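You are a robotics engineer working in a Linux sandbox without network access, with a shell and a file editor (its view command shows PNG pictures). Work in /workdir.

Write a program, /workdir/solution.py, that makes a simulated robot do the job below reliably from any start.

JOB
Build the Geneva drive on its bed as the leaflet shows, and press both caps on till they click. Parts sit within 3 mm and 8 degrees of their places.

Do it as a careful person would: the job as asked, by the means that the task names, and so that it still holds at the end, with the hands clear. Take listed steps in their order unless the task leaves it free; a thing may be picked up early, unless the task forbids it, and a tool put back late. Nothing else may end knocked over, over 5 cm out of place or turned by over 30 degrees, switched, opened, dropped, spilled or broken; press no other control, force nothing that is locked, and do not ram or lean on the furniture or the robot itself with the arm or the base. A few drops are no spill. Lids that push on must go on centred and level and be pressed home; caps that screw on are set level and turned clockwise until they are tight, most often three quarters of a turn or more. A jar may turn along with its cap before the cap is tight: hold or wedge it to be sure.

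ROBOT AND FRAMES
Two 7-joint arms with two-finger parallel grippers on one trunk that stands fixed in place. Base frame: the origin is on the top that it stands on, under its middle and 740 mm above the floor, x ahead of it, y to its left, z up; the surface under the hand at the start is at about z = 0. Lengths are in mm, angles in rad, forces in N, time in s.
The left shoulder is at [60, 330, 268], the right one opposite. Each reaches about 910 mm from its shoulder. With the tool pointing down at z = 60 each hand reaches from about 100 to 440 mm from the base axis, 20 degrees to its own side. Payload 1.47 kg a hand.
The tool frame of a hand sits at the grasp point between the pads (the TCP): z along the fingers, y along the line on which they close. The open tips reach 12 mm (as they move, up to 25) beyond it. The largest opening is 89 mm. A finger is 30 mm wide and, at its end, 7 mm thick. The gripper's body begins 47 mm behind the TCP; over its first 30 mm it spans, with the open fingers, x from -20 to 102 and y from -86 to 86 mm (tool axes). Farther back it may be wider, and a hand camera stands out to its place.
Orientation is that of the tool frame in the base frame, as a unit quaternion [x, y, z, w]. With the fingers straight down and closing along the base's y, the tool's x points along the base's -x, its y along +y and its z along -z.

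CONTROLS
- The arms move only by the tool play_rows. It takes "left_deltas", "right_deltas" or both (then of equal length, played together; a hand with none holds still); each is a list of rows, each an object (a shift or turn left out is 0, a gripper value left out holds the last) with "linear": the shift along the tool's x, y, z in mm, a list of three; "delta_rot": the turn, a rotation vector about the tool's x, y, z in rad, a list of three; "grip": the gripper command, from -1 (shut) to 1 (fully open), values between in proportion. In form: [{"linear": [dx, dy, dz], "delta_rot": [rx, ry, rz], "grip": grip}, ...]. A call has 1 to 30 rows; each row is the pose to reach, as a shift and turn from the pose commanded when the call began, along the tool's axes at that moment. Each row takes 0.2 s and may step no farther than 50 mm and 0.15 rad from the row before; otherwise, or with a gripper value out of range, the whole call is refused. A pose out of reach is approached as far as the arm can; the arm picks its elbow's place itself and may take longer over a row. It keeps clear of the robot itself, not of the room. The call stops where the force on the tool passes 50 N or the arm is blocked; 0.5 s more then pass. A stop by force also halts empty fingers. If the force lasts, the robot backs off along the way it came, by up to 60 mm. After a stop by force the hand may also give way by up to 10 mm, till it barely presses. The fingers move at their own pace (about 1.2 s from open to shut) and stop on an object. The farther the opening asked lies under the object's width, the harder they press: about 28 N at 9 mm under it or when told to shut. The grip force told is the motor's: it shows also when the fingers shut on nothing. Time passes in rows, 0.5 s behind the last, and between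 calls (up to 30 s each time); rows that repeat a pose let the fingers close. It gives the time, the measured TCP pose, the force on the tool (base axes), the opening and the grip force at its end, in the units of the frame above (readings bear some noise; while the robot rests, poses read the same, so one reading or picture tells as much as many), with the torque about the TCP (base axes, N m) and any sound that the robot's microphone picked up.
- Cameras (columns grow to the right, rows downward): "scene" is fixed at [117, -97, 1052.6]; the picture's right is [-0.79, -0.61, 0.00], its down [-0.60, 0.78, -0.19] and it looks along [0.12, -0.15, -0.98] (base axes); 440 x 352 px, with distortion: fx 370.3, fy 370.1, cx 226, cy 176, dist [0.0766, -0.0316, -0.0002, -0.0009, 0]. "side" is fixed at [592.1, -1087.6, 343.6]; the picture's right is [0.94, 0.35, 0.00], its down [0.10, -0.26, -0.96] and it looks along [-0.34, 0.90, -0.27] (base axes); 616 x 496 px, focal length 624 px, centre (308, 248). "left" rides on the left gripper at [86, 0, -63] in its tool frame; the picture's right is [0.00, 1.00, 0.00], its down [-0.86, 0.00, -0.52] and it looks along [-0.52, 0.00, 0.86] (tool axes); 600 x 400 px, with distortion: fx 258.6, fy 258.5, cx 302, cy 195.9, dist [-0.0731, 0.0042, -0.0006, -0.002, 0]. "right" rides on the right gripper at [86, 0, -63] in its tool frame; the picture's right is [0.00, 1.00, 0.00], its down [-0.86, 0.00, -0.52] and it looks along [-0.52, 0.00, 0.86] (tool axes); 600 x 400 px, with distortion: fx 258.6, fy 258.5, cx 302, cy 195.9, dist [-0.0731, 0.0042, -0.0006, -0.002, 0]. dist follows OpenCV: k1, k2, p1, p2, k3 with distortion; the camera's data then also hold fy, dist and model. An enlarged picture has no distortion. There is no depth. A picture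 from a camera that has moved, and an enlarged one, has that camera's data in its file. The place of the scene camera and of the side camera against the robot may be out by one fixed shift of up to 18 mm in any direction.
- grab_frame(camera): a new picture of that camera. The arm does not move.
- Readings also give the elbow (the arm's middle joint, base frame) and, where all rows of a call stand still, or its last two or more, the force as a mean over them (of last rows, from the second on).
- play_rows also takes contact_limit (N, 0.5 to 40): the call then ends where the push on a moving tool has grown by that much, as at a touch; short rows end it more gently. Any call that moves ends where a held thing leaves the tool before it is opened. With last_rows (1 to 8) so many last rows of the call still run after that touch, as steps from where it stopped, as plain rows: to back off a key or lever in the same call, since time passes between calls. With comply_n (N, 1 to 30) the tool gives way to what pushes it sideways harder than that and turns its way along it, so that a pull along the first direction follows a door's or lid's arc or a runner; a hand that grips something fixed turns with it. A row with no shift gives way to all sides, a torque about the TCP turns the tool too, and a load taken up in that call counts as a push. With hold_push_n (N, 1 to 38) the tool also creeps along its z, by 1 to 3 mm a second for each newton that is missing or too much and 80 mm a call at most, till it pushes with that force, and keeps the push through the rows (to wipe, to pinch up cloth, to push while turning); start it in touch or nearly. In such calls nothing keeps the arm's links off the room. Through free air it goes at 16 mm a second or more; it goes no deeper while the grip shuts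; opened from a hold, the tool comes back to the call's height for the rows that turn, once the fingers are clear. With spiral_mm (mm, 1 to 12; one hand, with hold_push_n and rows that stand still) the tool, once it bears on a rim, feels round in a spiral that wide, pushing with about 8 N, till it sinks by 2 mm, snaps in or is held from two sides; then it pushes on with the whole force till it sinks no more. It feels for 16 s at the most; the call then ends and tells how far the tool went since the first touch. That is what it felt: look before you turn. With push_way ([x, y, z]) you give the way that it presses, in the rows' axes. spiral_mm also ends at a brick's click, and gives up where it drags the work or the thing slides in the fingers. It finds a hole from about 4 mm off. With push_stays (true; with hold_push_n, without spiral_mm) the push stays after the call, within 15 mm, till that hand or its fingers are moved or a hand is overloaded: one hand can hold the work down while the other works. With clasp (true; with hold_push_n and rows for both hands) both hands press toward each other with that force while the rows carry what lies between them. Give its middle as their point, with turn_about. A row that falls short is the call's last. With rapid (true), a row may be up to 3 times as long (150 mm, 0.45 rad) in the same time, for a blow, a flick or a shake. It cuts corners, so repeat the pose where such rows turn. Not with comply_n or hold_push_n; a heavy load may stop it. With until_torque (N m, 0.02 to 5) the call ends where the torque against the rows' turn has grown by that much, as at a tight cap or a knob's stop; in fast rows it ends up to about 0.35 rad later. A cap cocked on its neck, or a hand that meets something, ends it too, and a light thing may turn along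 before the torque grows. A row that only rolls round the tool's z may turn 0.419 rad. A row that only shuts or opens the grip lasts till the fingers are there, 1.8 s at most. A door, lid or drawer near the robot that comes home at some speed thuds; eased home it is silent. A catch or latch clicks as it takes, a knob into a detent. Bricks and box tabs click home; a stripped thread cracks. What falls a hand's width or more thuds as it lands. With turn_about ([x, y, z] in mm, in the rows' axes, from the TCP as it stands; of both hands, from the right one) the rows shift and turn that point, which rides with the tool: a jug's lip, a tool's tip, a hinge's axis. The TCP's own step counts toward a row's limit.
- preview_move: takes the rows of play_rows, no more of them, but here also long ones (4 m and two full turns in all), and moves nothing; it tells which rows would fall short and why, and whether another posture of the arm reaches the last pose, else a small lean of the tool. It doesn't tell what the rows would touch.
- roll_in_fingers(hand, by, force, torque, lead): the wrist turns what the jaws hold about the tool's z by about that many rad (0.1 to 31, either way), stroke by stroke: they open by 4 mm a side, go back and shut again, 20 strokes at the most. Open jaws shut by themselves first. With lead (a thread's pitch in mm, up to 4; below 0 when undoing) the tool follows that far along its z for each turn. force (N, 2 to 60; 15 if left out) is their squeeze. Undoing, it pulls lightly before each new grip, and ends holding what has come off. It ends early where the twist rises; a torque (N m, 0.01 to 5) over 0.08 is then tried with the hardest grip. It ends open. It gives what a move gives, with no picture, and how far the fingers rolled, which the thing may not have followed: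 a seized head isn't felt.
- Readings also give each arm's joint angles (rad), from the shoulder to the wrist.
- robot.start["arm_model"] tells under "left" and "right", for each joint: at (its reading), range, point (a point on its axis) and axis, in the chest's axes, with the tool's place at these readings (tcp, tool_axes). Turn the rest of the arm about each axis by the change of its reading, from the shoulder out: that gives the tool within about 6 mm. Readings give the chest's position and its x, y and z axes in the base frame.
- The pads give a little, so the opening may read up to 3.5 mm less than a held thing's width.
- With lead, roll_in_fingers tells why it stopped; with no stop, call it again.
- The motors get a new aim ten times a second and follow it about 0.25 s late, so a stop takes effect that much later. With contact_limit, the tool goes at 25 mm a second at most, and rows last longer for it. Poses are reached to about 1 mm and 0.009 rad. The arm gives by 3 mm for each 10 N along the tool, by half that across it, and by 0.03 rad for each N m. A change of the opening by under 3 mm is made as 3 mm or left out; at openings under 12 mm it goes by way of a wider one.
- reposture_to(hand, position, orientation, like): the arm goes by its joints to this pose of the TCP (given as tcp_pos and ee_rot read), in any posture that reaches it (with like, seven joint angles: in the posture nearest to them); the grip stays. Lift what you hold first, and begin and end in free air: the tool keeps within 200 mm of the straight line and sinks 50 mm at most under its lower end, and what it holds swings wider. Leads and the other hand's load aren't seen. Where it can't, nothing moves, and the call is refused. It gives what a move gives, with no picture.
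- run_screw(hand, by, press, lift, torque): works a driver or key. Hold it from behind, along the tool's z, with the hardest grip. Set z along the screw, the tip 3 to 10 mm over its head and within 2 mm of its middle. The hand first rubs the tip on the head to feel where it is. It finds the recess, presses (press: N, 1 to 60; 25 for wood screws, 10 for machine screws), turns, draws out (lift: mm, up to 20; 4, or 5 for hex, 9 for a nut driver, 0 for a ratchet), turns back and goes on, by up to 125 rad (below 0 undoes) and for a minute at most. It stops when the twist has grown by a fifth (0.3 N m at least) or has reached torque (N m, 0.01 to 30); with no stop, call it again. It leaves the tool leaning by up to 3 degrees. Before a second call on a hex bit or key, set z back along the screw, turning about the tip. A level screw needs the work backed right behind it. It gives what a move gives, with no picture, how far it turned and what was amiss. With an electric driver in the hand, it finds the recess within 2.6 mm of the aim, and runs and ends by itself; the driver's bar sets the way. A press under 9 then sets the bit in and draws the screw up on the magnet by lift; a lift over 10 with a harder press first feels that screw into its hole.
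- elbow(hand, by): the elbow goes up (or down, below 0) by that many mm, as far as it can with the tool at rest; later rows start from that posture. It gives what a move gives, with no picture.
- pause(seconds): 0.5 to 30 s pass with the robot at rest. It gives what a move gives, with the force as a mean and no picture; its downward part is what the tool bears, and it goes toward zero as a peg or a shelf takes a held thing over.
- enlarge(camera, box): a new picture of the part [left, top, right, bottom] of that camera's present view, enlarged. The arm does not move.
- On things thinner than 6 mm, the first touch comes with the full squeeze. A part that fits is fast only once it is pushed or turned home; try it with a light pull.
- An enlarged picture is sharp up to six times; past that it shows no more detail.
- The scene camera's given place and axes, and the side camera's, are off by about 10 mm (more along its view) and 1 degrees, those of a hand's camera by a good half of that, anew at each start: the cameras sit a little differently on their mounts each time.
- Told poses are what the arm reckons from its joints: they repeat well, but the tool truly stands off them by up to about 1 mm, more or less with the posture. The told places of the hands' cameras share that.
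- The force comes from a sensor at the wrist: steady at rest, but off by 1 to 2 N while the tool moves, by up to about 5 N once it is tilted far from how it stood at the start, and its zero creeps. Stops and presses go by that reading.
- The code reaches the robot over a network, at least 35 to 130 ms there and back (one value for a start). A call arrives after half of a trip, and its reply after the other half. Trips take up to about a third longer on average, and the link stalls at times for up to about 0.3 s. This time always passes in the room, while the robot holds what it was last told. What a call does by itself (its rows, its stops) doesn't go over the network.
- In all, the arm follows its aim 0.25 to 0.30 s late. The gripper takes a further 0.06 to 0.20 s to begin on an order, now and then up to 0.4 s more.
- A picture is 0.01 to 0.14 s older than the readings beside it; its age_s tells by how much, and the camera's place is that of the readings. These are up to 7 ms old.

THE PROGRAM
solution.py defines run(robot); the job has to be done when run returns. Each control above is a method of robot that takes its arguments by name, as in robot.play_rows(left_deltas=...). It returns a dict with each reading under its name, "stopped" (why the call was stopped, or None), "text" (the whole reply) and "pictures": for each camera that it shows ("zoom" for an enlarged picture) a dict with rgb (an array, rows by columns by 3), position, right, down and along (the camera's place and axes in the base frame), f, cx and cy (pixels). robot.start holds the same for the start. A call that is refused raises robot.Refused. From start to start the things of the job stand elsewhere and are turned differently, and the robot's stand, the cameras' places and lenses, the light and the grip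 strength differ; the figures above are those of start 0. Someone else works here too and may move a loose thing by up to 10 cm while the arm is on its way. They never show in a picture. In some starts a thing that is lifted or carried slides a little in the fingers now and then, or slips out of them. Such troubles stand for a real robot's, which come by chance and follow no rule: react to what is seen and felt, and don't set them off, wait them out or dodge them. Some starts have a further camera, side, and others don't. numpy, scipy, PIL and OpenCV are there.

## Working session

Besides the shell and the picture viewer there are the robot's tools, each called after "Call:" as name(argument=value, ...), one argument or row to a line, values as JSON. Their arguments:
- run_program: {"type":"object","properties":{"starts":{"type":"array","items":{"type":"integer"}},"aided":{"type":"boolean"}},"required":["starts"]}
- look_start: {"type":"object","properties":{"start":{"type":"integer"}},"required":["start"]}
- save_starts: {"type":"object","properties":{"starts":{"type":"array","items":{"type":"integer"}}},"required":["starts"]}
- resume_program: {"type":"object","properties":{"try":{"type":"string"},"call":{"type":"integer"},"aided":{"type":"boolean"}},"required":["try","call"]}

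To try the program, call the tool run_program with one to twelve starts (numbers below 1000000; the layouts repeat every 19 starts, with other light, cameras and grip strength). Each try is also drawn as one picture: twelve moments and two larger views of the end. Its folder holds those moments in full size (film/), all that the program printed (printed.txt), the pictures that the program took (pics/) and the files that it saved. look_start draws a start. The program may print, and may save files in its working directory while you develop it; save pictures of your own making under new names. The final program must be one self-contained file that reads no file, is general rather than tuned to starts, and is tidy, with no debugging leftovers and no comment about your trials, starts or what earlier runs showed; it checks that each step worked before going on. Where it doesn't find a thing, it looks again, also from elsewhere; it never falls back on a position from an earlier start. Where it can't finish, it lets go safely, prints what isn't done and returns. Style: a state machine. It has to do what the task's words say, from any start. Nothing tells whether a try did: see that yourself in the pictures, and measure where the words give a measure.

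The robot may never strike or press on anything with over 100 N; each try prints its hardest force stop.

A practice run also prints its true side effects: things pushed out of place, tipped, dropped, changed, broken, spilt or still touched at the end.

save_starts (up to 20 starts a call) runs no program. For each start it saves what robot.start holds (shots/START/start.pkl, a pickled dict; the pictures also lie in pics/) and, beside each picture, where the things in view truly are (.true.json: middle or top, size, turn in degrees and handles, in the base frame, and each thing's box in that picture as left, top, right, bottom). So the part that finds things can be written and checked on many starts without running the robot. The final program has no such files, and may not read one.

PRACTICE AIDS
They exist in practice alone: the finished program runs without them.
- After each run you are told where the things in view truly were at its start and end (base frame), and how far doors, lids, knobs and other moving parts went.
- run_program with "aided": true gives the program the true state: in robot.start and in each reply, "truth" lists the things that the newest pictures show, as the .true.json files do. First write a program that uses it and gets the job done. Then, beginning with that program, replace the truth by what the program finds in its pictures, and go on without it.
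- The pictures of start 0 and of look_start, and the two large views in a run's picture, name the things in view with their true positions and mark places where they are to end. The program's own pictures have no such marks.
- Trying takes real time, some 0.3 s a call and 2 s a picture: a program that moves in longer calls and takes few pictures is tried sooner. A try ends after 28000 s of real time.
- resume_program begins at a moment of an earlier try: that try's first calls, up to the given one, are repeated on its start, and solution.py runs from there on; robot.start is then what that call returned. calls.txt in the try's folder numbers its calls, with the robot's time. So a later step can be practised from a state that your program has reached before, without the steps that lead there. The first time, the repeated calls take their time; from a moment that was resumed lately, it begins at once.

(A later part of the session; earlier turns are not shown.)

```bash
cd /workdir; cat src/00_head.py src/10_shapes.py src/15_parts.py src/17_kinds.py
```

```text
"""Builds the Geneva drive on its bed."""

from collections import Counter
from dataclasses import dataclass
from enum import Enum
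from functools import cache, cached_property
from itertools import product

import cv2
import numpy as np
from numpy.linalg import inv, norm
from scipy.optimize import least_squares
from scipy.spatial.distance import cdist
from scipy.spatial.transform import Rotation

TAU = 2 * np.pi


# ------------------------------------------------------------------ poses


def frame(position, rotation=np.eye(3)):
    pose = np.eye(4)
    pose[:3, :3], pose[:3, 3] = rotation, position
    return pose


def spin(vector):
    return cv2.Rodrigues(np.asarray(vector, float))[0]


def rotvec(rotation):
    return Rotation.from_matrix(rotation[:3, :3]).as_rotvec()


def flat(x=0.0, y=0.0, z=0.0, yaw=0.0):
    return frame((x, y, z), spin((0, 0, yaw)))


def apply(pose, points):
    return np.asarray(points, float) @ pose[:3, :3].T + pose[:3, 3]


def shifted(pose, by):
    return frame(pose[:3, 3] + by, pose[:3, :3])


def yaw_of(pose):
    return np.arctan2(pose[1, 0], pose[0, 0])


def wrap(angle, period=TAU):
    return (angle + period / 2) % period - period / 2


def unit(vectors):
    return vectors / np.maximum(norm(vectors, axis=-1, keepdims=True), 1e-9)


def pointing_down(yaw, tilt=0.0):
    """Tool axes with the camera's side toward yaw; tilt swings the fingers toward that side."""
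    return spin((0, 0, yaw)) @ np.diag([1.0, -1.0, -1.0]) @ spin((0, tilt, 0))


# ------------------------------------------------------------------ shapes


def arc(x, y, radius, start, end, step=0.13):
    angles = np.linspace(start, end, int(abs(end - start) / step) + 2)
    return np.c_[x + radius * np.cos(angles), y + radius * np.sin(angles)]


def circle(radius, x=0.0, y=0.0):
    return arc(x, y, radius, 0, TAU, min(0.2, 0.5 / radius ** 0.5))[:-1]


def hexagon(flats):
    angles = np.arange(6) * TAU / 6 + TAU / 12
    return flats / 3 ** 0.5 * np.c_[np.cos(angles), np.sin(angles)]


def rectangle(length, width, x=0.0, y=0.0, corner=0.0):
    signs = np.array([(1, 1), (-1, 1), (-1, -1), (1, -1)])
    centres = signs * (length / 2 - corner, width / 2 - corner) + (x, y)
    if not corner:
        return centres
    return np.vstack([arc(*c, corner, k * TAU / 4, (k + 1) * TAU / 4, 0.3) for k, c in enumerate(centres)])


def offset(polygon, distance):
    """A counter-clockwise polygon grown by distance."""
    along = unit(np.roll(polygon, -1, 0) - polygon)
    after = np.c_[along[:, 1], -along[:, 0]]
    before = np.roll(after, 1, 0)
    return polygon + distance * (after + before) / (1 + (after * before).sum(1, keepdims=True))


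class Prism:
    """An outline drawn up from z0 to z1, with a bevelled top and perhaps a bevelled hole."""

    def __init__(self, outline, z0, z1, bevel=0.0, hole=None, hole_bevel=0.0):
        self.outline, self.z0, self.z1 = np.asarray(outline, float), z0, z1
        self.walls = [(self.outline, bevel, z0)] + ([] if hole is None else [(hole[::-1], hole_bevel, 0)])
        self.low = np.r_[self.outline.min(0) - 1, z0]
        self.high = np.r_[self.outline.max(0) + 1, z1]
        self.cell = max(0.1, (self.high - self.low)[:2].max() / 600)

    @cached_property
    def ceiling(self):
        """A map of the height of the top."""
        solid = np.zeros(np.ceil((self.high - self.low)[1::-1] / self.cell).astype(int) + 1, np.uint8)
        heights = np.full(solid.shape, self.z1, np.float32)
        for k, (wall, size, _) in enumerate(self.walls):
            solid[:] = k
            cv2.fillPoly(solid, [np.round((wall - self.low[:2]) / self.cell * 16).astype(np.int32)], 1 - k, shift=4)
            depth = (cv2.distanceTransform(solid, cv2.DIST_L2, 5) - 1.5) * self.cell
            heights = np.minimum(heights, np.where(depth > 0.1, self.z1 - size + depth, -np.inf))
        return heights

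    def contains(self, points):
        cells = np.round((points[..., :2] - self.low[:2]) / self.cell).astype(int)
        columns = np.clip(cells[..., 0], 0, self.ceiling.shape[1] - 1)
        rows = np.clip(cells[..., 1], 0, self.ceiling.shape[0] - 1)
        return (points[..., 2] > self.z0) & (points[..., 2] < self.ceiling[rows, columns] - 0.15)

    def top_points(self, gap):
        grid = np.mgrid[self.low[0] + gap / 2:self.high[0]:gap, self.low[1] + gap / 2:self.high[1]:gap].reshape(2, -1).T
        points = np.c_[grid, np.full(len(grid), self.z1)]
        return points[self.contains(points - (0, 0, 0.2))]

    def hides(self, points, eye):
        rays = eye - points
        rays[np.abs(rays) < 1e-9] = 1e-9
        first, second = (self.low - points) / rays, (self.high - points) / rays
        enter = np.maximum(np.minimum(first, second).max(1), 0)
        leave = np.minimum(np.maximum(first, second).min(1), 1)
        hit = enter < leave
        steps = enter[hit, None] + (leave - enter)[hit, None] * np.linspace(0.02, 0.98, 16)
        hit[hit] = self.contains(points[hit, None] + steps[..., None] * rays[hit, None]).any(1)
        return hit

    def edges(self, eye):
        """End points of the creases and outlines that face the eye."""
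        found = []
        for wall, bevel, foot in self.walls:
            along = unit(np.roll(wall, -1, 0) - wall)
            ahead = ((eye[:2] - wall) * np.c_[along[:, 1], -along[:, 0]]).sum(1)
            side, top = ahead > 0, np.full(len(wall), eye[2] > self.z1)
            slope = ahead + eye[2] - self.z1 + bevel > 0
            rings = [(wall, foot, side), (wall, self.z1 - bevel, side | (slope if bevel else top))]
            if bevel:
                rings.append((offset(wall, -bevel), self.z1, slope | top))
            for ring, z, seen in rings:
                points = np.c_[ring, np.full(len(ring), z)]
                found.append(np.stack([points, np.roll(points, -1, 0)], 1)[seen])
            sharp = (along * np.roll(along, 1, 0)).sum(1) < 0.85
            corners = wall[(side != np.roll(side, 1)) | (side & sharp)]
            found.append(np.stack([np.c_[corners, np.full(len(corners), z)] for z in (foot, self.z1 - bevel)], 1))
        return np.concatenate(found)


class Shape:
    """A rigid thing made of prisms; its frame lies at its foot, on the axis of its bore or stem."""

    def __init__(self, *prisms):
        self.prisms = prisms
        self.corners = np.vstack([np.c_[p.outline, np.full(len(p.outline), z)] for p in prisms for z in (p.z0, p.z1)])
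        self.middle = (self.corners.min(0) + self.corners.max(0)) / 2
        self.radius = norm(self.corners - self.middle, axis=1).max()
        low, high = np.array([(p.low + (1, 1, 0), p.high - (1, 1, 0)) for p in prisms]).transpose(1, 0, 2)
        self.boxes = (low + high) / 2, (high - low) / 2

    @cached_property
    def cloud(self):
        """Points all over the surface, for keeping clear of it."""
        gap = max(3.0, self.radius / 16)
        points = []
        for prism in self.prisms:
            rim = np.vstack([np.linspace(a, b, int(norm(b - a) / gap) + 2)[:-1]
                             for a, b in zip(prism.outline, np.roll(prism.outline, -1, 0))])
            levels = np.linspace(prism.z0, prism.z1, int((prism.z1 - prism.z0) / 10) + 2)
            points += [np.c_[rim, np.full(len(rim), z)] for z in levels] + [prism.top_points(1.5 * gap)]
        return np.vstack(points)

    def hides(self, points, eye):
        return np.any([p.hides(points, eye) for p in self.prisms], axis=0)

    def edge_points(self, eye, spacing):
        """Evenly spaced points on the edges seen from the eye, with the edges' directions."""
        ends = np.concatenate([p.edges(eye) for p in self.prisms])
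        spans = ends[:, 1] - ends[:, 0]
        lengths = norm(spans, axis=1)
        run = np.cumsum(lengths)
        at = np.arange(spacing / 2, run[-1], spacing)
        index = np.searchsorted(run, at)
        points = ends[index, 1] - spans[index] * ((run[index] - at) / lengths[index])[:, None]
        seen = ~self.hides(points, eye)
        return points[seen], unit(spans[index])[seen]


def star_outline(pitch=70.0, tip=60.6, slot=6.55, root=34.4, lock=25.2):
    """Six slots, with an arc between each two that rests against the crank's lock disc."""
    lock_end = np.arccos((pitch ** 2 + lock ** 2 - tip ** 2) / (2 * pitch * lock))
    end = (tip ** 2 - slot ** 2) ** 0.5
    finger = np.vstack([[(end, -slot)], arc(root, 0, slot, -TAU / 4, -3 * TAU / 4, 0.3), [(end, slot)]])
    sector = np.vstack([arc(pitch, 0, lock, np.pi + lock_end, np.pi - lock_end), finger @ spin((0, 0, TAU / 12))[:2, :2].T])
    return np.vstack([sector @ spin((0, 0, k * TAU / 6))[:2, :2].T for k in range(6)])


def lock_outline(radius=24.5, pitch=70.0, cut=61.5):
    """The lock disc, cut away on the pin's side."""
    at_disc = np.arccos((pitch ** 2 + radius ** 2 - cut ** 2) / (2 * pitch * radius))
    at_cut = np.arcsin(radius * np.sin(at_disc) / cut)
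    return np.vstack([arc(0, 0, radius, np.pi + at_disc, 3 * np.pi - at_disc),
                      arc(-pitch, 0, cut, at_cut, -at_cut, 0.05)[1:-1]])


def collar(height):
    return Shape(Prism(circle(13), 0, height, 0.6, circle(6.25), 1.25))


def hex_end(z):
    return Prism(hexagon(20), z, z + 10, 1.25, circle(6.25), 0.4)


CRANK_POST, STAR_POST, SOCKET = -52.8, 17.2, 88.0
BED = Shape(Prism(rectangle(212, 130, corner=10), 3, 15, 1.0),
            Prism(circle(6, CRANK_POST), 15, 76, 1.8), Prism(circle(6, STAR_POST), 15, 76, 1.8),
            Prism(rectangle(24, 24, SOCKET, corner=1.5), 15, 30, 0.8, rectangle(12.6, 12.6, SOCKET), 1.4))
SHORT_COLLAR, TALL_COLLAR = collar(8), collar(17)
CRANK = Shape(Prism(circle(44), 0, 8, 0.8), Prism(lock_outline(), 8, 19, 0.8), Prism(circle(3, -35), 8, 20, 1.0),
              Prism(circle(12), 18.9, 33, 0.6), hex_end(33))
ROLLER = Shape(Prism(circle(6), 0, 10, 0.5, circle(3.2), 0.8))
STAR = Shape(Prism(star_outline(), 0, 8, 0.5), Prism(circle(14), 8, 24, 0.6), hex_end(24))
HANDLE = Shape(Prism(np.vstack([arc(0, 0, 16, -1.76, 1.76), arc(-32, 0, 10, 1.76, TAU - 1.76)]), 0, 10, 0.8,
                     hexagon(20.6), 1.25), Prism(circle(7, -32), 10, 40, 2.5))
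DIAL = Shape(Prism(circle(25), 0, 10, 0.8, hexagon(20.6), 1.25))
POINTER = Shape(Prism(rectangle(11.9, 11.9), 0, 46),
                Prism([(6, 6), (-6, 6), (-43, 1), (-43, -1), (-6, -6), (6, -6)], 46, 51, 0.5))
BLOCK = Shape(Prism(rectangle(90, 50, -20), 0, 22, 1.0))
CAP = Shape(Prism(circle(10), 0, 15, 2.0))
LEAFLET = Shape(Prism(rectangle(420, 305, 0, 152.5), -3, 0))
LEAFLET_LEAN = frame((0, 0, 0), spin((TAU / 6, 0, 0)))


@dataclass(frozen=True)
class Grip:
    """Where the jaws may close on a part, in its own frame."""

    width: float
    low: float
    high: float
    yaws: tuple = tuple(np.arange(24) * TAU / 24)
    x: float = 0.0


@dataclass(frozen=True, eq=False)
class Kind:
    """A kind of part: how it looks from above, where it belongs on the bed, and how it is held."""

    name: str
    shape: Shape
    spot: tuple             # radii of a patch that it covers and of one that covers it
    period: float = 0.0     # the least turn that leaves it looking the same; 0 if it is round
    grips: tuple = ()
    hue: str = "any"
    rest: float = 0.0       # the height of its foot before it is fitted

    def turns(self, step):
        return np.arange(0, self.period, step) if self.period else np.zeros(1)


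BED_KIND = Kind("bed", BED, (60, 122), TAU)
STAR_KIND = Kind("star wheel", STAR, (32, 61), TAU / 6, (Grip(28, 8, 24),))
CRANK_KIND = Kind("crank wheel", CRANK, (38, 46), TAU, (Grip(24, 19, 33),))
DIAL_KIND = Kind("dial", DIAL, (24, 27), TAU / 6, (Grip(50, 0, 10),))
HANDLE_KIND = Kind("handle", HANDLE, (15, 34), TAU, (Grip(32, 0, 10, (0, np.pi)), Grip(14, 16, 38, x=-32)))
POINTER_KIND = Kind("pointer", POINTER, (12, 30), TAU, (Grip(12, 33, 51, (0, np.pi)),), "yellow", rest=8)
TALL_KIND = Kind("tall collar", TALL_COLLAR, (12, 17), 0, (Grip(26, 1, 17),))
SHORT_KIND = Kind("short collar", SHORT_COLLAR, (12, 15), 0, (Grip(26, 0, 8),))
CAP_KIND = Kind("cap", CAP, (9, 13), 0, (Grip(20, 1, 13),), "black")
ROLLER_KIND = Kind("roller", ROLLER, (5, 8), 0, (Grip(12, 1, 10),), "black")
BLOCK_KIND = Kind("pointer block", BLOCK, (25, 52), TAU)
LEAFLET_KIND = Kind("leaflet", LEAFLET, (0, 0), TAU)
SEARCH_ORDER = (BED_KIND, STAR_KIND, CRANK_KIND, DIAL_KIND, HANDLE_KIND, POINTER_KIND, CAP_KIND, TALL_KIND, SHORT_KIND, ROLLER_KIND)
```

```bash
cd /workdir; cat src/20_vision.py src/22_fit.py src/24_camera.py src/26_find.py
```

```text
# ------------------------------------------------------------------ pictures


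class View:
    """A picture without distortion and the camera that took it."""

    def __init__(self, rgb, pose, f, centre):
        self.rgb, self.pose, self.f, self.centre = rgb, pose, f, np.asarray(centre, float)
        self.size = np.array(rgb.shape[1::-1])
        self.tone = cv2.GaussianBlur(np.log(rgb.astype(np.float32) + 20), (0, 0), 1.0)
        self.light = cv2.GaussianBlur((rgb.astype(np.float32) / 255 + 0.08) ** 2, (0, 0), 1.0)

    def reduced(self, by):
        rgb = cv2.resize(self.rgb, None, fx=1 / by, fy=1 / by, interpolation=cv2.INTER_AREA)
        return View(rgb, self.pose, self.f / by, (self.centre + 0.5) / by - 0.5)

    @property
    def eye(self):
        return self.pose[:3, 3]

    def project(self, points):
        local = (points - self.eye) @ self.pose[:3, :3]
        return self.centre + self.f * local[..., :2] / np.maximum(local[..., 2:], 1.0)

    def scale(self, point):
        """Pixels to the millimetre at a point."""
        return self.f / max((point - self.eye) @ self.pose[:3, 2], 1.0)

    def on_plane(self, pixels, z):
        rays = np.c_[(np.atleast_2d(pixels) - self.centre) / self.f, np.ones(len(np.atleast_2d(pixels)))] @ self.pose[:3, :3].T
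        return self.eye + rays * (self.eye[2] - z) / np.maximum(-rays[:, 2:], 1e-3)

    def shows(self, pixels, margin=2):
        return ((pixels >= margin) & (pixels < self.size - 1 - margin)).all(-1)

    def edges(self, shape, pose, spacing, others=()):
        """World points, pixels and unit image normals on the visible edges of a shape."""
        points, along = shape.edge_points(apply(inv(pose), self.eye), spacing / self.scale(apply(pose, shape.middle)))
        points, along = apply(pose, points), along @ pose[:3, :3].T
        pixels = self.project(points)
        tangent = self.project(points + 0.1 * along) - pixels
        seen = self.shows(pixels) & (norm(tangent, axis=1) > 0.02 * self.scale(pose[:3, 3]))
        for other, at in others:
            back = inv(at)
            seen[seen] = ~other.hides(apply(back, points[seen]), apply(back, self.eye))
        return points[seen], pixels[seen], unit(tangent[seen])[:, ::-1] * (1, -1)

    def peaks(self, pixels, normals, reach):
        """Offsets along the normals at which edges lie, and how clear each is."""
        steps = np.arange(-2 * reach - 1, 2 * reach + 2) / 2
        light = 0
        for aside in (-1.5, 0, 1.5):
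            at = (pixels + aside * normals[:, ::-1] * (1, -1))[:, None] + steps[:, None] * normals[:, None]
            light = light + cv2.remap(self.light, at.astype(np.float32), None, cv2.INTER_LINEAR, borderMode=cv2.BORDER_REPLICATE)
        rise = light[:, 2:] - light[:, :-2]
        slope, contrast = norm(rise, axis=2), norm(rise / light[:, 1:-1], axis=2)[:, 1:-1]
        left, middle, right = slope[:, :-2], slope[:, 1:-1], slope[:, 2:]
        peak = (middle > left) & (middle >= right)
        fine = np.where(peak, 0.25 * (left - right) / np.minimum(left + right - 2 * middle, -1e-6), 0)
        return steps[2:-2] + fine, peak * contrast ** 2 / (contrast ** 2 + 0.1 ** 2)


def nudged(pose, step, pivot):
    """The pose shifted by step[:3] and turned by step[3:] about the pivot."""
    turn = spin(step[3:])
    return frame(turn @ (pose[:3, 3] - pivot) + pivot + step[:3], turn @ pose[:3, :3])


def pixel_jacobian(view, points, normals, pivot):
    """How far each edge point moves along its normal as its body shifts and turns about the pivot."""
    local = (points - view.eye) @ view.pose[:3, :3]
    push = np.c_[normals, -(normals * local[:, :2]).sum(1) / local[:, 2]] * view.f / local[:, 2:]
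    push = push @ view.pose[:3, :3].T
    return np.c_[push, np.cross(points - pivot, push)]


def settle(jacobian, offsets, clarity, stiffness, drift, widths):
    """The step that lays most edge points on edges, found with an ever narrower tolerance."""
    step = np.zeros(jacobian.shape[1])
    for width in widths:
        pull = clarity * np.exp(-0.5 * ((offsets - (jacobian @ step)[:, None]) / width) ** 2)
        total = pull.sum(1) + 1e-9
        weight = total / (total + 0.3) / width ** 2
        step = np.linalg.solve(jacobian.T * weight @ jacobian + stiffness,
                               jacobian.T @ (weight * (pull * offsets).sum(1) / total) - stiffness @ drift)
    return step


def support(view, shape, pose, others=()):
    """How much more of the shape's edges is backed by the picture than chance gives, and their number."""
    _, pixels, normals = view.edges(shape, pose, 4, others)
    if len(pixels) < 8:
        return 0.0, 0
    offsets, clarity = view.peaks(pixels, normals, 3)
    return float((clarity * (np.abs(offsets) < 1.2)).max(1).mean()), len(pixels)


def refine(view, shape, pose, slack, others=()):
    """Fits the pose to the edges in the view; slack is how far each of its six figures may be off."""
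    stiffness = np.diag(1 / np.asarray(slack, float) ** 2)
    first = pose
    for widths in (np.geomspace(4, 1, 8), np.geomspace(1.5, 0.7, 6), np.full(4, 0.7)):
        pivot = apply(pose, shape.middle)
        points, pixels, normals = view.edges(shape, pose, 4, others)
        if not len(points):
            break
        drift = np.r_[pivot - apply(first, shape.middle), rotvec(pose @ inv(first))]
        step = settle(pixel_jacobian(view, points, normals, pivot), *view.peaks(pixels, normals, 8), stiffness, drift, widths)
        pose = nudged(pose, step, pivot)
    return pose


def sweep(view, shape, poses, reach, others=(), size=40):
    """Slides each pose by up to reach mm across the picture; gives (score, pose) of its best place."""
    centre = apply(poses[0], shape.middle)
    scale = view.scale(centre)
    shrink = min(1.0, size / (shape.radius * scale))
    slide = int(reach * scale * shrink) + 1
    half = slide + int(2.2 * shape.radius * scale * shrink) + 2
    origin = view.project(centre) - half / shrink
    tone = cv2.GaussianBlur(view.tone, (0, 0), 0.5 / shrink) if shrink < 0.7 else view.tone
    patch = cv2.warpAffine(tone, np.c_[np.eye(2) * shrink, -origin * shrink], (2 * half + 1,) * 2, borderMode=cv2.BORDER_REPLICATE)
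    dx, dy = cv2.Sobel(patch, -1, 1, 0, scale=0.125), cv2.Sobel(patch, -1, 0, 1, scale=0.125)
    xx, xy, yy = (dx * dx).sum(2), (dx * dy).sum(2), (dy * dy).sum(2)
    maps = []
    for angle in np.arange(12) * np.pi / 12:
        c, s = np.cos(angle), np.sin(angle)
        across = c * c * xx + 2 * c * s * xy + s * s * yy
        maps.append(((across / (xx + yy + 1e-9)) ** 4 * across / (across + 0.04 ** 2)).astype(np.float32))
    found = []
    for pose in poses:
        _, pixels, normals = view.edges(shape, pose, 2.5 / shrink, others)
        cells = np.round((pixels - origin) * shrink).astype(int) - slide
        bins = np.round(np.arctan2(normals[:, 1], normals[:, 0]) / (np.pi / 12)).astype(int) % 12
        inside = ((cells >= 0) & (cells <= 2 * (half - slide))).all(1)
        total = np.zeros((2 * slide + 1,) * 2, np.float32)
        for (u, v), k in zip(cells[inside], bins[inside]):
            total += maps[k][v:v + 2 * slide + 1, u:u + 2 * slide + 1]
        _, best, _, at = cv2.minMaxLoc(total)
        middle = apply(pose, shape.middle)
        moved = view.on_plane(view.project(middle) + (np.array(at) - slide) / shrink, middle[2])[0]
        found.append((best / max(inside.sum(), 20), shifted(pose, moved - middle)))
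    return sorted(found, key=lambda item: -item[0])


def told_place(picture):
    axes = np.array([picture["right"], picture["down"], picture["along"]]).T
    return frame(picture["position"], Rotation.from_matrix(axes).as_matrix())


class Camera:
    """Takes pictures; fix is how far it truly stands off its told place."""

    def __init__(self, robot, name):
        self.robot, self.name, self.fix = robot, name, np.eye(4)
        picture = robot.start["pictures"][name]
        self.whole = View(picture["rgb"], told_place(picture), picture["f"], (picture["cx"], picture["cy"]))

    def enlarge(self, centre, zoom):
        half = (self.whole.size - 1) / zoom / 2
        centre = np.clip(centre, half + 0.2, self.whole.size - half - 0.2)
        picture = self.robot.enlarge(camera=self.name, box=np.r_[centre - half, centre + half].tolist())["pictures"]["zoom"]
        return View(picture["rgb"], told_place(picture) @ self.fix, picture["f"], (picture["cx"], picture["cy"]))

    def close_up(self, points):
        """A picture just wide enough to show the points."""
        pixels = self.whole.project(points)
        low, high = np.clip([pixels.min(0), pixels.max(0)], 0, self.whole.size)
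        return self.enlarge((low + high) / 2, np.clip((self.whole.size / (high - low + 6)).min(), 1, 3.5))

    def panorama(self, tiles=3):
        """All that the camera sees, pieced together from enlarged pictures."""
        f, centre, size = self.whole.f * tiles, self.whole.centre * tiles, self.whole.size * tiles
        rgb = np.full((size[1], size[0], 3), np.nan, np.float32)
        for place in np.ndindex(tiles, tiles):
            tile = self.enlarge((np.array(place) + 0.5) * self.whole.size / tiles, 0.94 * tiles)
            warp = np.c_[np.eye(2) * f / tile.f, centre - tile.centre * f / tile.f]
            piece = cv2.warpAffine(tile.rgb + np.float32(1), warp, rgb.shape[1::-1], borderValue=(np.nan,) * 3)
            shared = np.isfinite(piece + rgb).all(2)
            gain = np.median(rgb[shared] / piece[shared]) if shared.any() else 1
            rgb = np.where(np.isfinite(rgb), rgb, piece * gain)
        return View(np.nan_to_num(rgb), tile.pose, f, centre)


class Chart:
    """A picture laid flat on the bench, telling where the bench's wood is covered by something else."""

    CELL, CORNER, SIZE = 2.0, np.array([-250.0, -850.0]), (700, 800)

    def __init__(self, view, blockers):
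        self.view = view
        tone = cv2.GaussianBlur(np.log(view.rgb.astype(np.float32) + 6), (0, 0), 1.2)
        tint = np.dstack([tone[..., 0] - tone[..., 1], tone[..., 1] - tone[..., 2], tone.mean(2)])
        self.seen = (view.rgb.max(2) > 0).astype(np.uint8)
        for ball in blockers[(blockers[:, :3] - view.eye) @ view.pose[:3, 2] > blockers[:, 3]]:
            cv2.circle(self.seen, tuple(view.project(ball[:3]).astype(int).tolist()), int(ball[3] * view.scale(ball[:3])), 0, -1)
        warm = (tint[..., 0] > 0.2) & (tint[..., 1] > 0.2)
        wood = warm & (norm(tint[..., :2] - np.median(tint[warm, :2], axis=0), axis=2) < 0.15) if warm.any() else warm
        small = cv2.resize(np.dstack([tint, np.ones_like(wood)]) * wood[..., None], None, fx=0.125, fy=0.125, interpolation=cv2.INTER_AREA)
        small = cv2.GaussianBlur(small, (0, 0), 5) + 0.02 * small.mean((0, 1)) + 1e-9
        self.tint = tint - cv2.resize(small[..., :3] / small[..., 3:], tint.shape[1::-1])
        self.odd = np.clip(norm(self.tint / (0.14, 0.22, 0.38), axis=2) - 0.7, 0, 1).astype(np.float32)
        self.hues = {"any": self.odd, "black": self.odd * (self.tint[..., :2].sum(2) < -0.1),
                     "yellow": self.odd * (self.tint[..., 1] - self.tint[..., 0] > 0.2)}

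    def flatten(self, image, z):
        """The image over the chart's cells, at a height."""
        cells = np.array([(0, 0), (1, 0), (0, 1), (1, 1)], np.float32) * self.view.size.min() / 8 + self.view.size / 2
        places = (self.view.on_plane(cells, z)[:, :2] - self.CORNER) / self.CELL
        warp = cv2.getPerspectiveTransform(cells.astype(np.float32), places.astype(np.float32))
        image = cv2.GaussianBlur(image.astype(np.float32), (0, 0), 0.8)
        ahead = (np.dstack([self.cells(), np.full(self.SIZE[::-1], z)]) - self.view.eye) @ self.view.pose[:3, 2] > 0
        return cv2.warpPerspective(image, warp, self.SIZE) * ahead

    def cells(self):
        return np.dstack(np.meshgrid(*map(np.arange, self.SIZE))) * self.CELL + self.CORNER

    def cover(self, shape, pose):
        """Takes what a thing covers out of the search."""
        if ((apply(pose, shape.corners) - self.view.eye) @ self.view.pose[:3, 2]).max() < 1:
            return
        outline = cv2.convexHull(self.view.project(apply(pose, shape.corners)).clip(-1e4, 1e4).astype(np.int32))
        cv2.fillConvexPoly(self.seen, outline, 0)
        cv2.polylines(self.seen, [outline], True, 0, 7)

    def spots(self, kind, count):
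        """Places where a patch of a part's size and hue stands out from the wood round it, best first."""
        (inner, outer), z = kind.spot, kind.rest + 0.8 * kind.shape.middle[2]
        seen, odd = self.flatten(self.seen, z), self.flatten(self.hues[kind.hue] * self.seen, z)
        reach = int(outer / self.CELL) + 5
        distance = np.hypot(*np.mgrid[-reach:reach + 1, -reach:reach + 1]) * self.CELL
        disc, ring = (distance <= inner) * 1.0, ((distance > outer + 2) & (distance <= outer + 10)) * 1.0
        stand = cv2.filter2D(odd, -1, disc / disc.sum()) - 1.5 * cv2.filter2D(odd + 0.3 * (1 - seen), -1, ring / ring.sum())
        for _ in range(count):
            _, best, _, at = cv2.minMaxLoc(stand)
            if best < 0.08:
                return
            yield np.array(at) * self.CELL + self.CORNER
            cv2.circle(stand, at, reach, 0, -1)

    def sample(self, image, points, outside=0.0):
        pixels = self.view.project(points)
        u, v = np.moveaxis(np.clip(pixels, 0, self.view.size - 1).astype(int), -1, 0)
        return np.where(self.view.shows(pixels) & (self.seen[v, u] > 0), image[v, u], outside)

    def leaflet(self):
        """The best fit of a board of paper that stands on the wood, as (score, pose of its lower edge)."""
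        paper = cv2.GaussianBlur(np.where((self.tint[..., 0] < -0.15) & (self.tint[..., 2] > -0.1), 1.0, self.odd - 1), (0, 0), 3)
        face = apply(LEAFLET_LEAN, [(x, y, 0) for x in np.linspace(-198, 198, 7) for y in (12, 100, 200, 290)])
        beside = np.vstack([apply(LEAFLET_LEAN, [(x, y, 0) for x in (-226, 226) for y in (10, 50, 90, 130)]),
                            [(x, -16, 0) for x in np.linspace(-190, 190, 8)]])
        places, yaws = self.cells()[::10, ::10].reshape(-1, 2), np.arange(0, TAU, 0.1)
        places = places[self.sample(paper, np.c_[places, np.zeros(len(places))], -1) > -0.9]
        for _ in range(2):
            scores = [self.sample(paper, apply(flat(yaw=yaw), face) + np.c_[places, 0 * places[:, 0]][:, None]).mean(1)
                      - self.sample(paper, apply(flat(yaw=yaw), beside) + np.c_[places, 0 * places[:, 0]][:, None]).mean(1)
                      for yaw in yaws]
            k, n = np.unravel_index(np.argmax(scores), np.shape(scores))
            best = scores[k][n], flat(*places[n], 0, yaws[k])
            places, yaws = places[n] + np.mgrid[-20:21:4, -20:21:4].reshape(2, -1).T, yaws[k] + np.arange(-0.1, 0.11, 0.02)
        return best

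    def outline_match(self, kind, pose):
        """How well a part's outline agrees with what stands out from the wood, 1 at best."""
        mask = np.zeros(self.seen.shape, np.uint8)
        for prism in kind.shape.prisms:
            rings = [self.view.project(apply(pose, np.c_[prism.outline, np.full(len(prism.outline), z)])) for z in (prism.z0, prism.z1)]
            for polygon in rings + list(np.stack(rings + [np.roll(ring, 1, 0) for ring in rings[::-1]], 1)):
                cv2.fillPoly(mask, [np.round(polygon * 4).clip(-1e5, 1e5).astype(np.int32)], 1, shift=2)
        away = cv2.distanceTransform(1 - mask, cv2.DIST_L2, 3) / self.view.scale(pose[:3, 3])
        inside, around, odd = mask > 0, (away > 2.5) & (away < 8), self.hues[kind.hue]
        return (odd * self.seen)[inside].sum() / max(inside.sum(), 1) - odd[around].sum() / max(around.sum(), 1)

    def candidates(self, kind):
        """Likely poses of a kind of part, as (score, pose), best first."""
        found = []
        for place in self.spots(kind, 4 if kind.period else 10):
            poses = [flat(*place, kind.rest, yaw) @ flat(*-kind.shape.middle[:2]) for yaw in kind.turns(0.07)]
            edges, pose = sweep(self.view, kind.shape, poses, min(3 + kind.spot[1] - kind.spot[0], 25))[0]
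            found.append(((2 * edges + self.outline_match(kind, pose)) / 3, pose))
        return sorted(found, key=lambda item: -item[0])
```

```bash
cd /workdir; cat src/30_arm.py src/32_move.py src/40_bench.py
```

```text
# ------------------------------------------------------------------ the robot's body

WIDEST = 89.0
STOWED = np.array([-2.85, 0, 1.28, 1.2, 0, np.pi - 1.2, 0])    # hand out at the side, shoulder housing turned away
MAST = np.array([(0, 0, 25, 55), (0, 0, 70, 45), (45, 0, 100, 35), (0, 0, 100, 35), (-50, 0, 105, 35)]
                + [(-0.2 * (z - 100), 0, z, 25) for z in range(130, 900, 30)], float)


def tip_reach(opening):
    """How far the fingertips stand beyond the tool's centre; they swing back as the jaws open."""
    return (55 ** 2 - (opening / 2 - 9) ** 2) ** 0.5 - 29.8


def blocks(boxes):
    return Shape(*(Prism(rectangle(x1 - x0, y1 - y0, (x0 + x1) / 2, (y0 + y1) / 2), z0, z1) for x0, x1, y0, y1, z0, z1 in boxes))


@cache
def fingers_shape(opening):
    """The two fingers with their links, in the tool's frame."""
    tip, half = tip_reach(opening), opening / 2
    links = ((15, half, half + 7, tip - 42, tip), (10, half + 5, half + 14, tip - 50, tip - 8),
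             (14, half + 2, half + 24, tip - 60, tip - 35), (12, half, max(half + 42, 60), -70, tip - 52))
    return blocks((-width, width, *sorted((side * inner, side * outer)), z0, z1)
                  for side in (-1, 1) for width, inner, outer, z0, z1 in links)


@cache
def hand_shape(opening):
    """The whole gripper with its camera."""
    body = blocks([(-20, 20, -60, 60, -77, -47), (-38, 38, -62, 62, -175, -77), (-62, -30, -20, 20, -120, -70),
                   (68, 106, -16, 16, -100, -47), (30, 72, -8, 8, -125, -70)])
    return Shape(*body.prisms, *fingers_shape(opening).prisms)


def gap_to_boxes(shape, pose, balls):
    """The least distance between a shape's bounding boxes and some balls (x, y, z, radius)."""
    balls = balls[norm(balls[:, :3] - apply(pose, shape.middle), axis=1) < shape.radius + balls[:, 3] + 30]
    points = (balls[:, None, :3] - pose[:3, 3]) @ pose[:3, :3]
    beyond = np.abs(points - shape.boxes[0]) - shape.boxes[1]
    distance = norm(np.maximum(beyond, 0), axis=2) + np.minimum(beyond.max(2), 0)
    return (distance - balls[:, 3:]).min(initial=30.0)


def gap_between(first, second):
    return (cdist(first[:, :3], second[:, :3]) - first[:, 3:] - second[:, 3]).min(initial=1e3)


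class Linkage:
    """One arm's joints."""

    def __init__(self, model, chest):
        self.at = np.array(model["at"])
        self.low, self.high = np.array(model["range"]).T
        self.points, self.axes = np.array(model["point"]) + chest, unit(np.array(model["axis"]))
        self.tool = frame(np.array(model["tcp"]) + chest, Rotation.from_matrix(np.array(model["tool_axes"]).T).as_matrix())
        self.shoulder = self.points[0]
        self.sense = np.sign(self.forward(np.zeros(7))[2].sum(1))
        self.column = np.array([(*self.shoulder[:2], z, 63 if z < 30 else 55) for z in range(0, 280, 30)])

    def forward(self, joints):
        pose, points, axes = np.eye(4), np.empty((7, 3)), np.empty((7, 3))
        for k, (point, axis) in enumerate(zip(self.points, self.axes)):
            points[k], axes[k] = pose[:3, :3] @ point + pose[:3, 3], pose[:3, :3] @ axis
            turn = spin(axis * (joints[k] - self.at[k]))
            pose = pose @ frame(point - turn @ point, turn)
        return pose @ self.tool, points, axes

    def solve(self, pose, joints, upright=False):
        """Joints near the given ones that reach the pose, with the elbow on top if upright; else None."""
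        joints = np.array(joints, float)
        for _ in range(25):
            tool, points, axes = self.forward(joints)
            error = np.r_[(pose[:3, 3] - tool[:3, 3]) / 300, cv2.Rodrigues(pose[:3, :3] @ tool[:3, :3].T)[0][:, 0]]
            jacobian = np.r_[np.cross(axes, tool[:3, 3] - points).T / 300, axes.T]
            if upright:
                error, jacobian = np.r_[error, -joints[2]], np.r_[jacobian, np.eye(7)[2:3]]
            if np.abs(error).max() < 1e-3:
                return joints if ((joints > self.low + 0.12) & (joints < self.high - 0.12)).all() else None
            step = jacobian.T @ np.linalg.solve(jacobian @ jacobian.T + 1e-4 * np.eye(len(error)), error)
            joints += step * min(1.0, 0.5 / np.abs(step).max())
        return None

    def polar(self, pose):
        """A tool pose as bearing and distance from the shoulder, height, yaw against the bearing, and lean."""
        east, north, _ = pose[:3, 3] - self.shoulder
        bearing = np.arctan2(north, east)
        yaw = np.arctan2(pose[0, 1], -pose[1, 1])
        return np.r_[bearing, np.hypot(east, north), pose[2, 3], wrap(yaw - bearing), rotvec(pointing_down(yaw).T @ pose[:3, :3])]

    def from_polar(self, polar):
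        bearing, distance, z, yaw = polar[:4]
        position = self.shoulder + distance * np.array([np.cos(bearing), np.sin(bearing), 0])
        return frame((*position[:2], z), pointing_down(yaw + bearing) @ spin(polar[4:]))

    def posture(self, pose):
        """The joints for a pose with the elbow on top, or None."""
        east, north, _ = apply(pose, (0, 0, -270)) - self.shoulder
        bearing, distance = np.arctan2(north, east), min(np.hypot(east, north), 690)
        seed = np.array([bearing, (distance - 400) / 260, 0, 1.9 - (distance - 450) / 270, 0, 1.0, -self.polar(pose)[3]])
        return self.solve(pose, seed * self.sense, upright=True)

    def balls(self, joints):
        """Balls that cover the links from the shoulder to the wrist."""
        tool, points, axes = self.forward(joints)
        shoulder, elbow, wrist = points[1], points[3], points[5]
        _, housing, upper, hinge, fore, across, _ = axes * self.sense[0]    # the arms are mirror images
        bow = -across
        runs = [(shoulder + 70 * housing, shoulder + 110 * upper + 70 * housing, 52),
                (shoulder + 130 * upper + 35 * housing, shoulder + 190 * upper, 52), (shoulder + 190 * upper, elbow, 52),
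                (elbow - 55 * hinge, wrist - 260 * fore - 30 * hinge, 48), (wrist - 260 * fore, wrist - 170 * fore, 48),
                (wrist - 170 * fore + 40 * bow, wrist - 60 * fore + 85 * bow, 38), (wrist + 70 * bow, wrist, 46),
                (wrist, apply(tool, (0, 0, -265)), 46), (apply(tool, (0, 0, -275)), apply(tool, (0, 0, -165)), 44)]
        return np.vstack([np.c_[np.linspace(a, b, 4), np.full(4, radius)] for a, b, radius in runs])


def straight(start, end, step=45.0):
    """Poses along a straight line, each within a row's reach of the one before."""
    shift, turn = end[:3, 3] - start[:3, 3], rotvec(end @ inv(start))
    count = int(max(norm(shift) / step, norm(turn) / 0.14)) + 1
    return [nudged(start, np.r_[shift, turn] * k / count, start[:3, 3]) for k in range(1, count + 1)]


class Arm:
    """One arm with its gripper and camera."""

    def __init__(self, robot, side):
        self.robot, self.side = robot, side
        self.linkage = Linkage(robot.start["arm_model"][side], np.array(robot.start["chest position"]))
        self.camera = Camera(robot, side)
        self.mount = inv(self.tool_pose(robot.start)) @ self.camera.whole.pose
        self.calibrated = self.stowed = False
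        self.rest = self.linkage.forward(STOWED)[0]
        self.read(robot.start)

    def tool_pose(self, reply):
        return frame(reply[self.side + "_tcp_pos"], Rotation.from_quat(reply[self.side + "_ee_rot"]).as_matrix())

    def read(self, reply):
        self.pose, self.reply = self.tool_pose(reply), reply
        self.joints = np.array(reply[self.side + "_joint angles"])
        self.opening = reply[self.side + "_opening"]
        self.force = np.array(reply.get(self.side + "_mean force", reply[self.side + "_ft_force"]))
        self.camera.whole.pose = self.pose @ self.mount @ self.camera.fix

    def balls(self, joints):
        return np.vstack([self.linkage.column, self.linkage.balls(joints)])

    def polar(self):
        """Where the tool is, with its yaw counted the way the wrist is wound."""
        polar = self.linkage.polar(self.pose)
        wound = -self.linkage.sense[6] * self.joints[6]
        polar[3] = wound + wrap(polar[3] - wound)
        return polar

    def swing(self, *stations):
        """Poses from here through the polar stations."""
        poses, stations = [], [self.polar(), *stations]
        for a, b in zip(stations, stations[1:]):
            way = b - a
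            length = norm([way[0] * max(a[1], b[1]), way[1], way[2]])
            count = int(max(length / 45, norm([way[0] + way[3], norm(way[4:])]) / 0.135, abs(way[3]) / 0.2)) + 1
            poses += [self.linkage.from_polar(a + way * k / count) for k in range(1, count + 1)]
        return poses

    def play(self, poses, opening=None, **options):
        """Runs through the poses; tells whether it got to the last without being stopped."""
        grip = {} if opening is None else {"grip": float(np.clip(2 * opening / WIDEST - 1, -1, 1))}
        for k in range(0, len(poses), 20):
            steps = [inv(self.pose) @ pose for pose in poses[k:k + 20]]
            rows = [{"linear": step[:3, 3].tolist(), "delta_rot": rotvec(step).tolist(), **grip} for step in steps]
            self.read(self.robot.play_rows(**{self.side + "_deltas": rows}, **options))
            miss = inv(self.pose) @ poses[k + len(rows) - 1]
            if self.reply["stopped"] or norm(miss[:3, 3]) > 4 or norm(rotvec(miss)) > 0.03:
                return False
        return True

    def move(self, pose, step=45.0, **options):
        return self.play(straight(self.pose, pose, step), **options)

    def lift(self, by, **options):
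        return self.move(shifted(self.pose, (0, 0, by)), **options)

    def grip(self, opening):
        self.play([self.pose] * 2, opening)

    def holds(self, width):
        return -4.5 < self.opening - width < 2.5

    def repose(self, pose, joints):
        self.read(self.robot.reposture_to(hand=self.side, position=pose[:3, 3].tolist(), like=list(map(float, joints)),
                                          orientation=Rotation.from_matrix(pose[:3, :3]).as_quat().tolist()))

    def raise_elbow(self, anyway=False):
        """Puts the elbow back on top if it has sunk to one side."""
        upright = self.linkage.posture(self.pose)
        if anyway or upright is None or self.linkage.forward(upright)[1][3, 2] > self.linkage.forward(self.joints)[1][3, 2] + 15:
            self.read(self.robot.elbow(hand=self.side, by=200))


# ------------------------------------------------------------------ what is known of the bench


class Thing:
    """A thing with its pose on what carries it: the bench (None), another thing, or an arm."""

    def __init__(self, kind, base=None, seat=None, depth=0.0):
        self.kind, self.shape = kind, kind.shape
        self.base, self.seat, self.depth = base, seat, depth    # where it belongs, and how far it slides on
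        self.carrier, self.local, self.doubt = None, None, 0.0
        self.fitted, self.mistaken = False, []

    @property
    def known(self):
        return self.local is not None

    @property
    def pose(self):
        return self.local if self.carrier is None else self.carrier.pose @ self.local

    @property
    def middle(self):
        return apply(self.pose, self.shape.middle)

    @property
    def home(self):
        return self.base.pose @ self.seat

    def put(self, pose, carrier=None, doubt=0.0):
        self.carrier, self.doubt = carrier, doubt
        self.local = pose if carrier is None else inv(carrier.pose) @ pose

    def forget(self):
        self.carrier, self.local, self.fitted = None, None, False

    def balls(self, margin):
        return np.c_[apply(self.pose, self.shape.cloud), np.full(len(self.shape.cloud), margin)]


class Bench:
    """The bed, the parts in the leaflet's order, and what else is in the arms' way."""

    def __init__(self, arms):
        self.arms = arms
        self.bed, self.block, self.leaflet = Thing(BED_KIND), Thing(BLOCK_KIND), Thing(LEAFLET_KIND)
        crank = Thing(CRANK_KIND, self.bed, flat(CRANK_POST, 0, 23), 53)
        star = Thing(STAR_KIND, self.bed, flat(STAR_POST, 0, 32), 44)
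        self.parts = [Thing(SHORT_KIND, self.bed, flat(CRANK_POST, 0, 15), 61),
                      Thing(TALL_KIND, self.bed, flat(STAR_POST, 0, 15), 61),
                      crank, Thing(ROLLER_KIND, crank, flat(-35, 0, 8), 12), star,
                      Thing(HANDLE_KIND, crank, flat(0, 0, 33), 10), Thing(DIAL_KIND, star, flat(0, 0, 24), 10),
                      Thing(POINTER_KIND, self.bed, flat(SOCKET, 0, 15), 15),
                      Thing(CAP_KIND, self.bed, flat(CRANK_POST, 0, 66.5), 9.5),
                      Thing(CAP_KIND, self.bed, flat(STAR_POST, 0, 66.5), 9.5)]

    def things(self, but=()):
        """The things whose places are known and that no hand holds."""
        return [thing for thing in (self.bed, self.block, *self.parts)
                if thing.known and not isinstance(thing.carrier, Arm) and thing not in but]

    @property
    def cruise(self):
        """The height above which nothing stands on the bench but the leaflet."""
        return max([76] + [apply(thing.pose, thing.shape.corners)[:, 2].max() for thing in self.things()]) + 12

    def fixtures(self, arm):
        """Balls round what is tall: the mast, the other arm and the leaflet."""
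        balls = [MAST] + [other.balls(STOWED) for other in self.arms if other is not arm]
        if self.leaflet.known:
            face = apply(LEAFLET_LEAN, [(x, y, -6) for x in np.linspace(-205, 205, 22) for y in np.linspace(10, 300, 16)])
            rear = [(x, y, z) for x in np.linspace(-190, 190, 7) for y in (170, 240, 310, 380) for z in (50, 130, 210)]
            balls += [np.c_[apply(self.leaflet.pose, face), np.full(len(face), 14 + self.leaflet.doubt)],
                      np.c_[apply(self.leaflet.pose, rear), np.full(len(rear), 50 + self.leaflet.doubt)]]
        return np.vstack(balls)

    def room(self, arm, touching=(), without=()):
        """The space round an arm; it may come right up to the bed's things and to those in touching."""
        exact = [thing for thing in self.things() if thing.fitted or thing in touching or thing is self.bed and not thing.doubt]
        return Room(arm, self.fixtures(arm), [thing.balls(0 if thing in exact else 2.5 + thing.doubt / 2)
                                              for thing in self.things(without)])


class Room:
    """Tells which poses an arm can take without touching anything."""

    def __init__(self, arm, fixtures, things):
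        self.arm, self.linkage, self.fixtures = arm, arm.linkage, fixtures
        self.solid = np.vstack([fixtures, arm.linkage.column, *things])

    def gap(self, tool, opening, held=None):
        """The least distance from the hand, and what it holds, to anything else."""
        bodies = [(hand_shape(round(opening)), tool)] + ([(held.shape, tool @ held.local)] if held else [])
        return min(min(gap_to_boxes(shape, pose, self.solid), apply(pose, shape.corners)[:, 2].min())
                   for shape, pose in bodies)

    def reaches(self, tool, spare=0.0):
        """Whether the arm gets there, with that much to spare both ways, and its links stay clear."""
        outward = unit((tool[:3, 3] - self.linkage.shoulder) * (1, 1, 0))
        for shift in {-spare, spare}:
            joints = self.linkage.posture(shifted(tool, shift * outward))
            if joints is None or gap_between(self.linkage.balls(joints), self.fixtures) < 5:
                return False
        return True

    def rate(self, tool, opening, above):
        """How good a pose is to come down to from the one above; None if it won't do."""
        wrist = abs(self.linkage.polar(tool)[3])
        if wrist > 2.7 or self.gap(tool, opening) < 0.5 or not (self.reaches(tool, 12) and self.reaches(above, 12)):
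            return None
        low = shifted(tool, (0, 0, 8))
        gap = min(self.gap(pose, opening) for pose in (low, (low + above) / 2, above))
        return min(gap, 9) - 0.6 * wrist ** 2 if gap > 0.5 else None

    def route(self, goal, opening, held=None):
        """Poses that lead clear of everything from the arm's place to the goal, or None."""
        here = self.arm.pose
        ends = [(pose[:3, 3], self.gap(pose, opening, held) - 0.5, self.reaches(pose)) for pose in (here, goal)]

        def passable(pose):
            near = [end for end in ends if norm(pose[:3, 3] - end[0]) < 100]
            return (self.gap(pose, opening, held) >= min([8] + [end[1] for end in near])
                    and (self.reaches(pose) or not all(end[2] for end in near)))

        for stations in detours(self.arm.polar(), self.linkage.polar(goal)):
            poses = self.arm.swing(*stations)
            if all(map(passable, poses[2::4])) and all(map(passable, poses)):
                return poses
        return None


def detours(start, end):
    """Lists of polar stations that lead to the end: the direct way first, then higher, nearer in, or at random."""
    low = max(start[2], end[2])
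    for height in sorted({low, low + 50, *(z for z in (250, 340, 420) if z > low)}):
        for farthest in (1000, 560, 440, 320):
            yield [np.r_[at[0], min(at[1], farthest), height, at[3:]] for at in (start, end)] + [end]
    chance = np.random.default_rng(0)
    for _ in range(400):
        stations = [start + (end - start) * share for share in np.sort(chance.random(2) * 1.4 - 0.2).clip(0, 1)]
        for station in stations:
            station[:3] += chance.normal(0, 0.2), chance.normal(0, 80), abs(chance.normal(0, 120))
            station[1] = max(station[1], 100)
        yield stations + [end]


# ------------------------------------------------------------------ choosing a grasp

TILTS = ((0,), (0.2, -0.2), (0.37, -0.37), (0.55,), (0.72,), (0.9,))
PLAY = 11.0     # how much wider than a part the jaws open round it


def grasp_pose(grip, yaw, tilt):
    """The tool in a part's frame, with the fingers' lowest corner just above the grip's low end."""
    side = -1 if tilt < 0 else 1
    lead = min(15 * np.cos(tilt), 0.3 * (grip.high - grip.low) / max(abs(np.tan(tilt)), 1e-6))
    corner = np.array([grip.x - side * lead * np.cos(yaw), -side * lead * np.sin(yaw), grip.low + 1.5])
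    axes = pointing_down(yaw, tilt)
    return frame(corner - axes @ (-15 * side, 0, tip_reach(grip.width)), axes)


def drawn_back(tool, rise):
    """A tool pose raised by rise: straight up at first, then along the fingers."""
    return shifted(tool, np.array([0, 0, 18]) + tool[:3, 2] * (rise - 18) / tool[2, 2])


def twins(kind, pose):
    """All the poses in which a part looks as it does in the given one."""
    return [pose @ flat(yaw=yaw) for yaw in np.arange(0, TAU - 0.01, kind.period or TAU / 24)]


@dataclass
class Plan:
    """An arm, its grasp in the part's frame, and the pose in which the part is to be left."""

    arm: Arm
    grip: Grip
    grasp: np.ndarray
    goal: np.ndarray
    merit: float


def best_goal(room, goals, grasp, grip, cruise):
    """The best of the goals to bring a held part down to, as (merit, goal), or None."""
    rated = [(room.rate(goal @ grasp, grip.width + PLAY, shifted(goal @ grasp, (0, 0, cruise - goal[2, 3]))), goal) for goal in goals]
    return max((item for item in rated if item[0] is not None), key=lambda item: item[0], default=None)


def plan_move(bench, part, goals, arms):
    """The best way to take the part to one of the goals, tilting no more than need be; or None."""
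    rooms = [(bench.room(arm, [part]), bench.room(arm, without=[part])) for arm in arms]
    cruise = bench.cruise
    rise = cruise - part.pose[2, 3]
    for tilts in TILTS:
        for (here, there), grip in product(rooms, part.kind.grips):
            picks = [(here.rate(part.pose @ grasp, grip.width + PLAY, drawn_back(part.pose @ grasp, rise)), grasp)
                     for grasp in (grasp_pose(grip, yaw, tilt) for tilt in tilts for yaw in grip.yaws)]
            picks = sorted((pick for pick in picks if pick[0] is not None), key=lambda pick: -pick[0])
            plans = []
            for merit, grasp in picks:
                end = best_goal(there, goals, grasp, grip, cruise)
                if end:
                    plans.append(Plan(here.arm, grip, grasp, end[1], merit + end[0]))
                if len(plans) * len(goals) >= 16:
                    break
            if plans:
                return max(plans, key=lambda plan: plan.merit)
    return None
```

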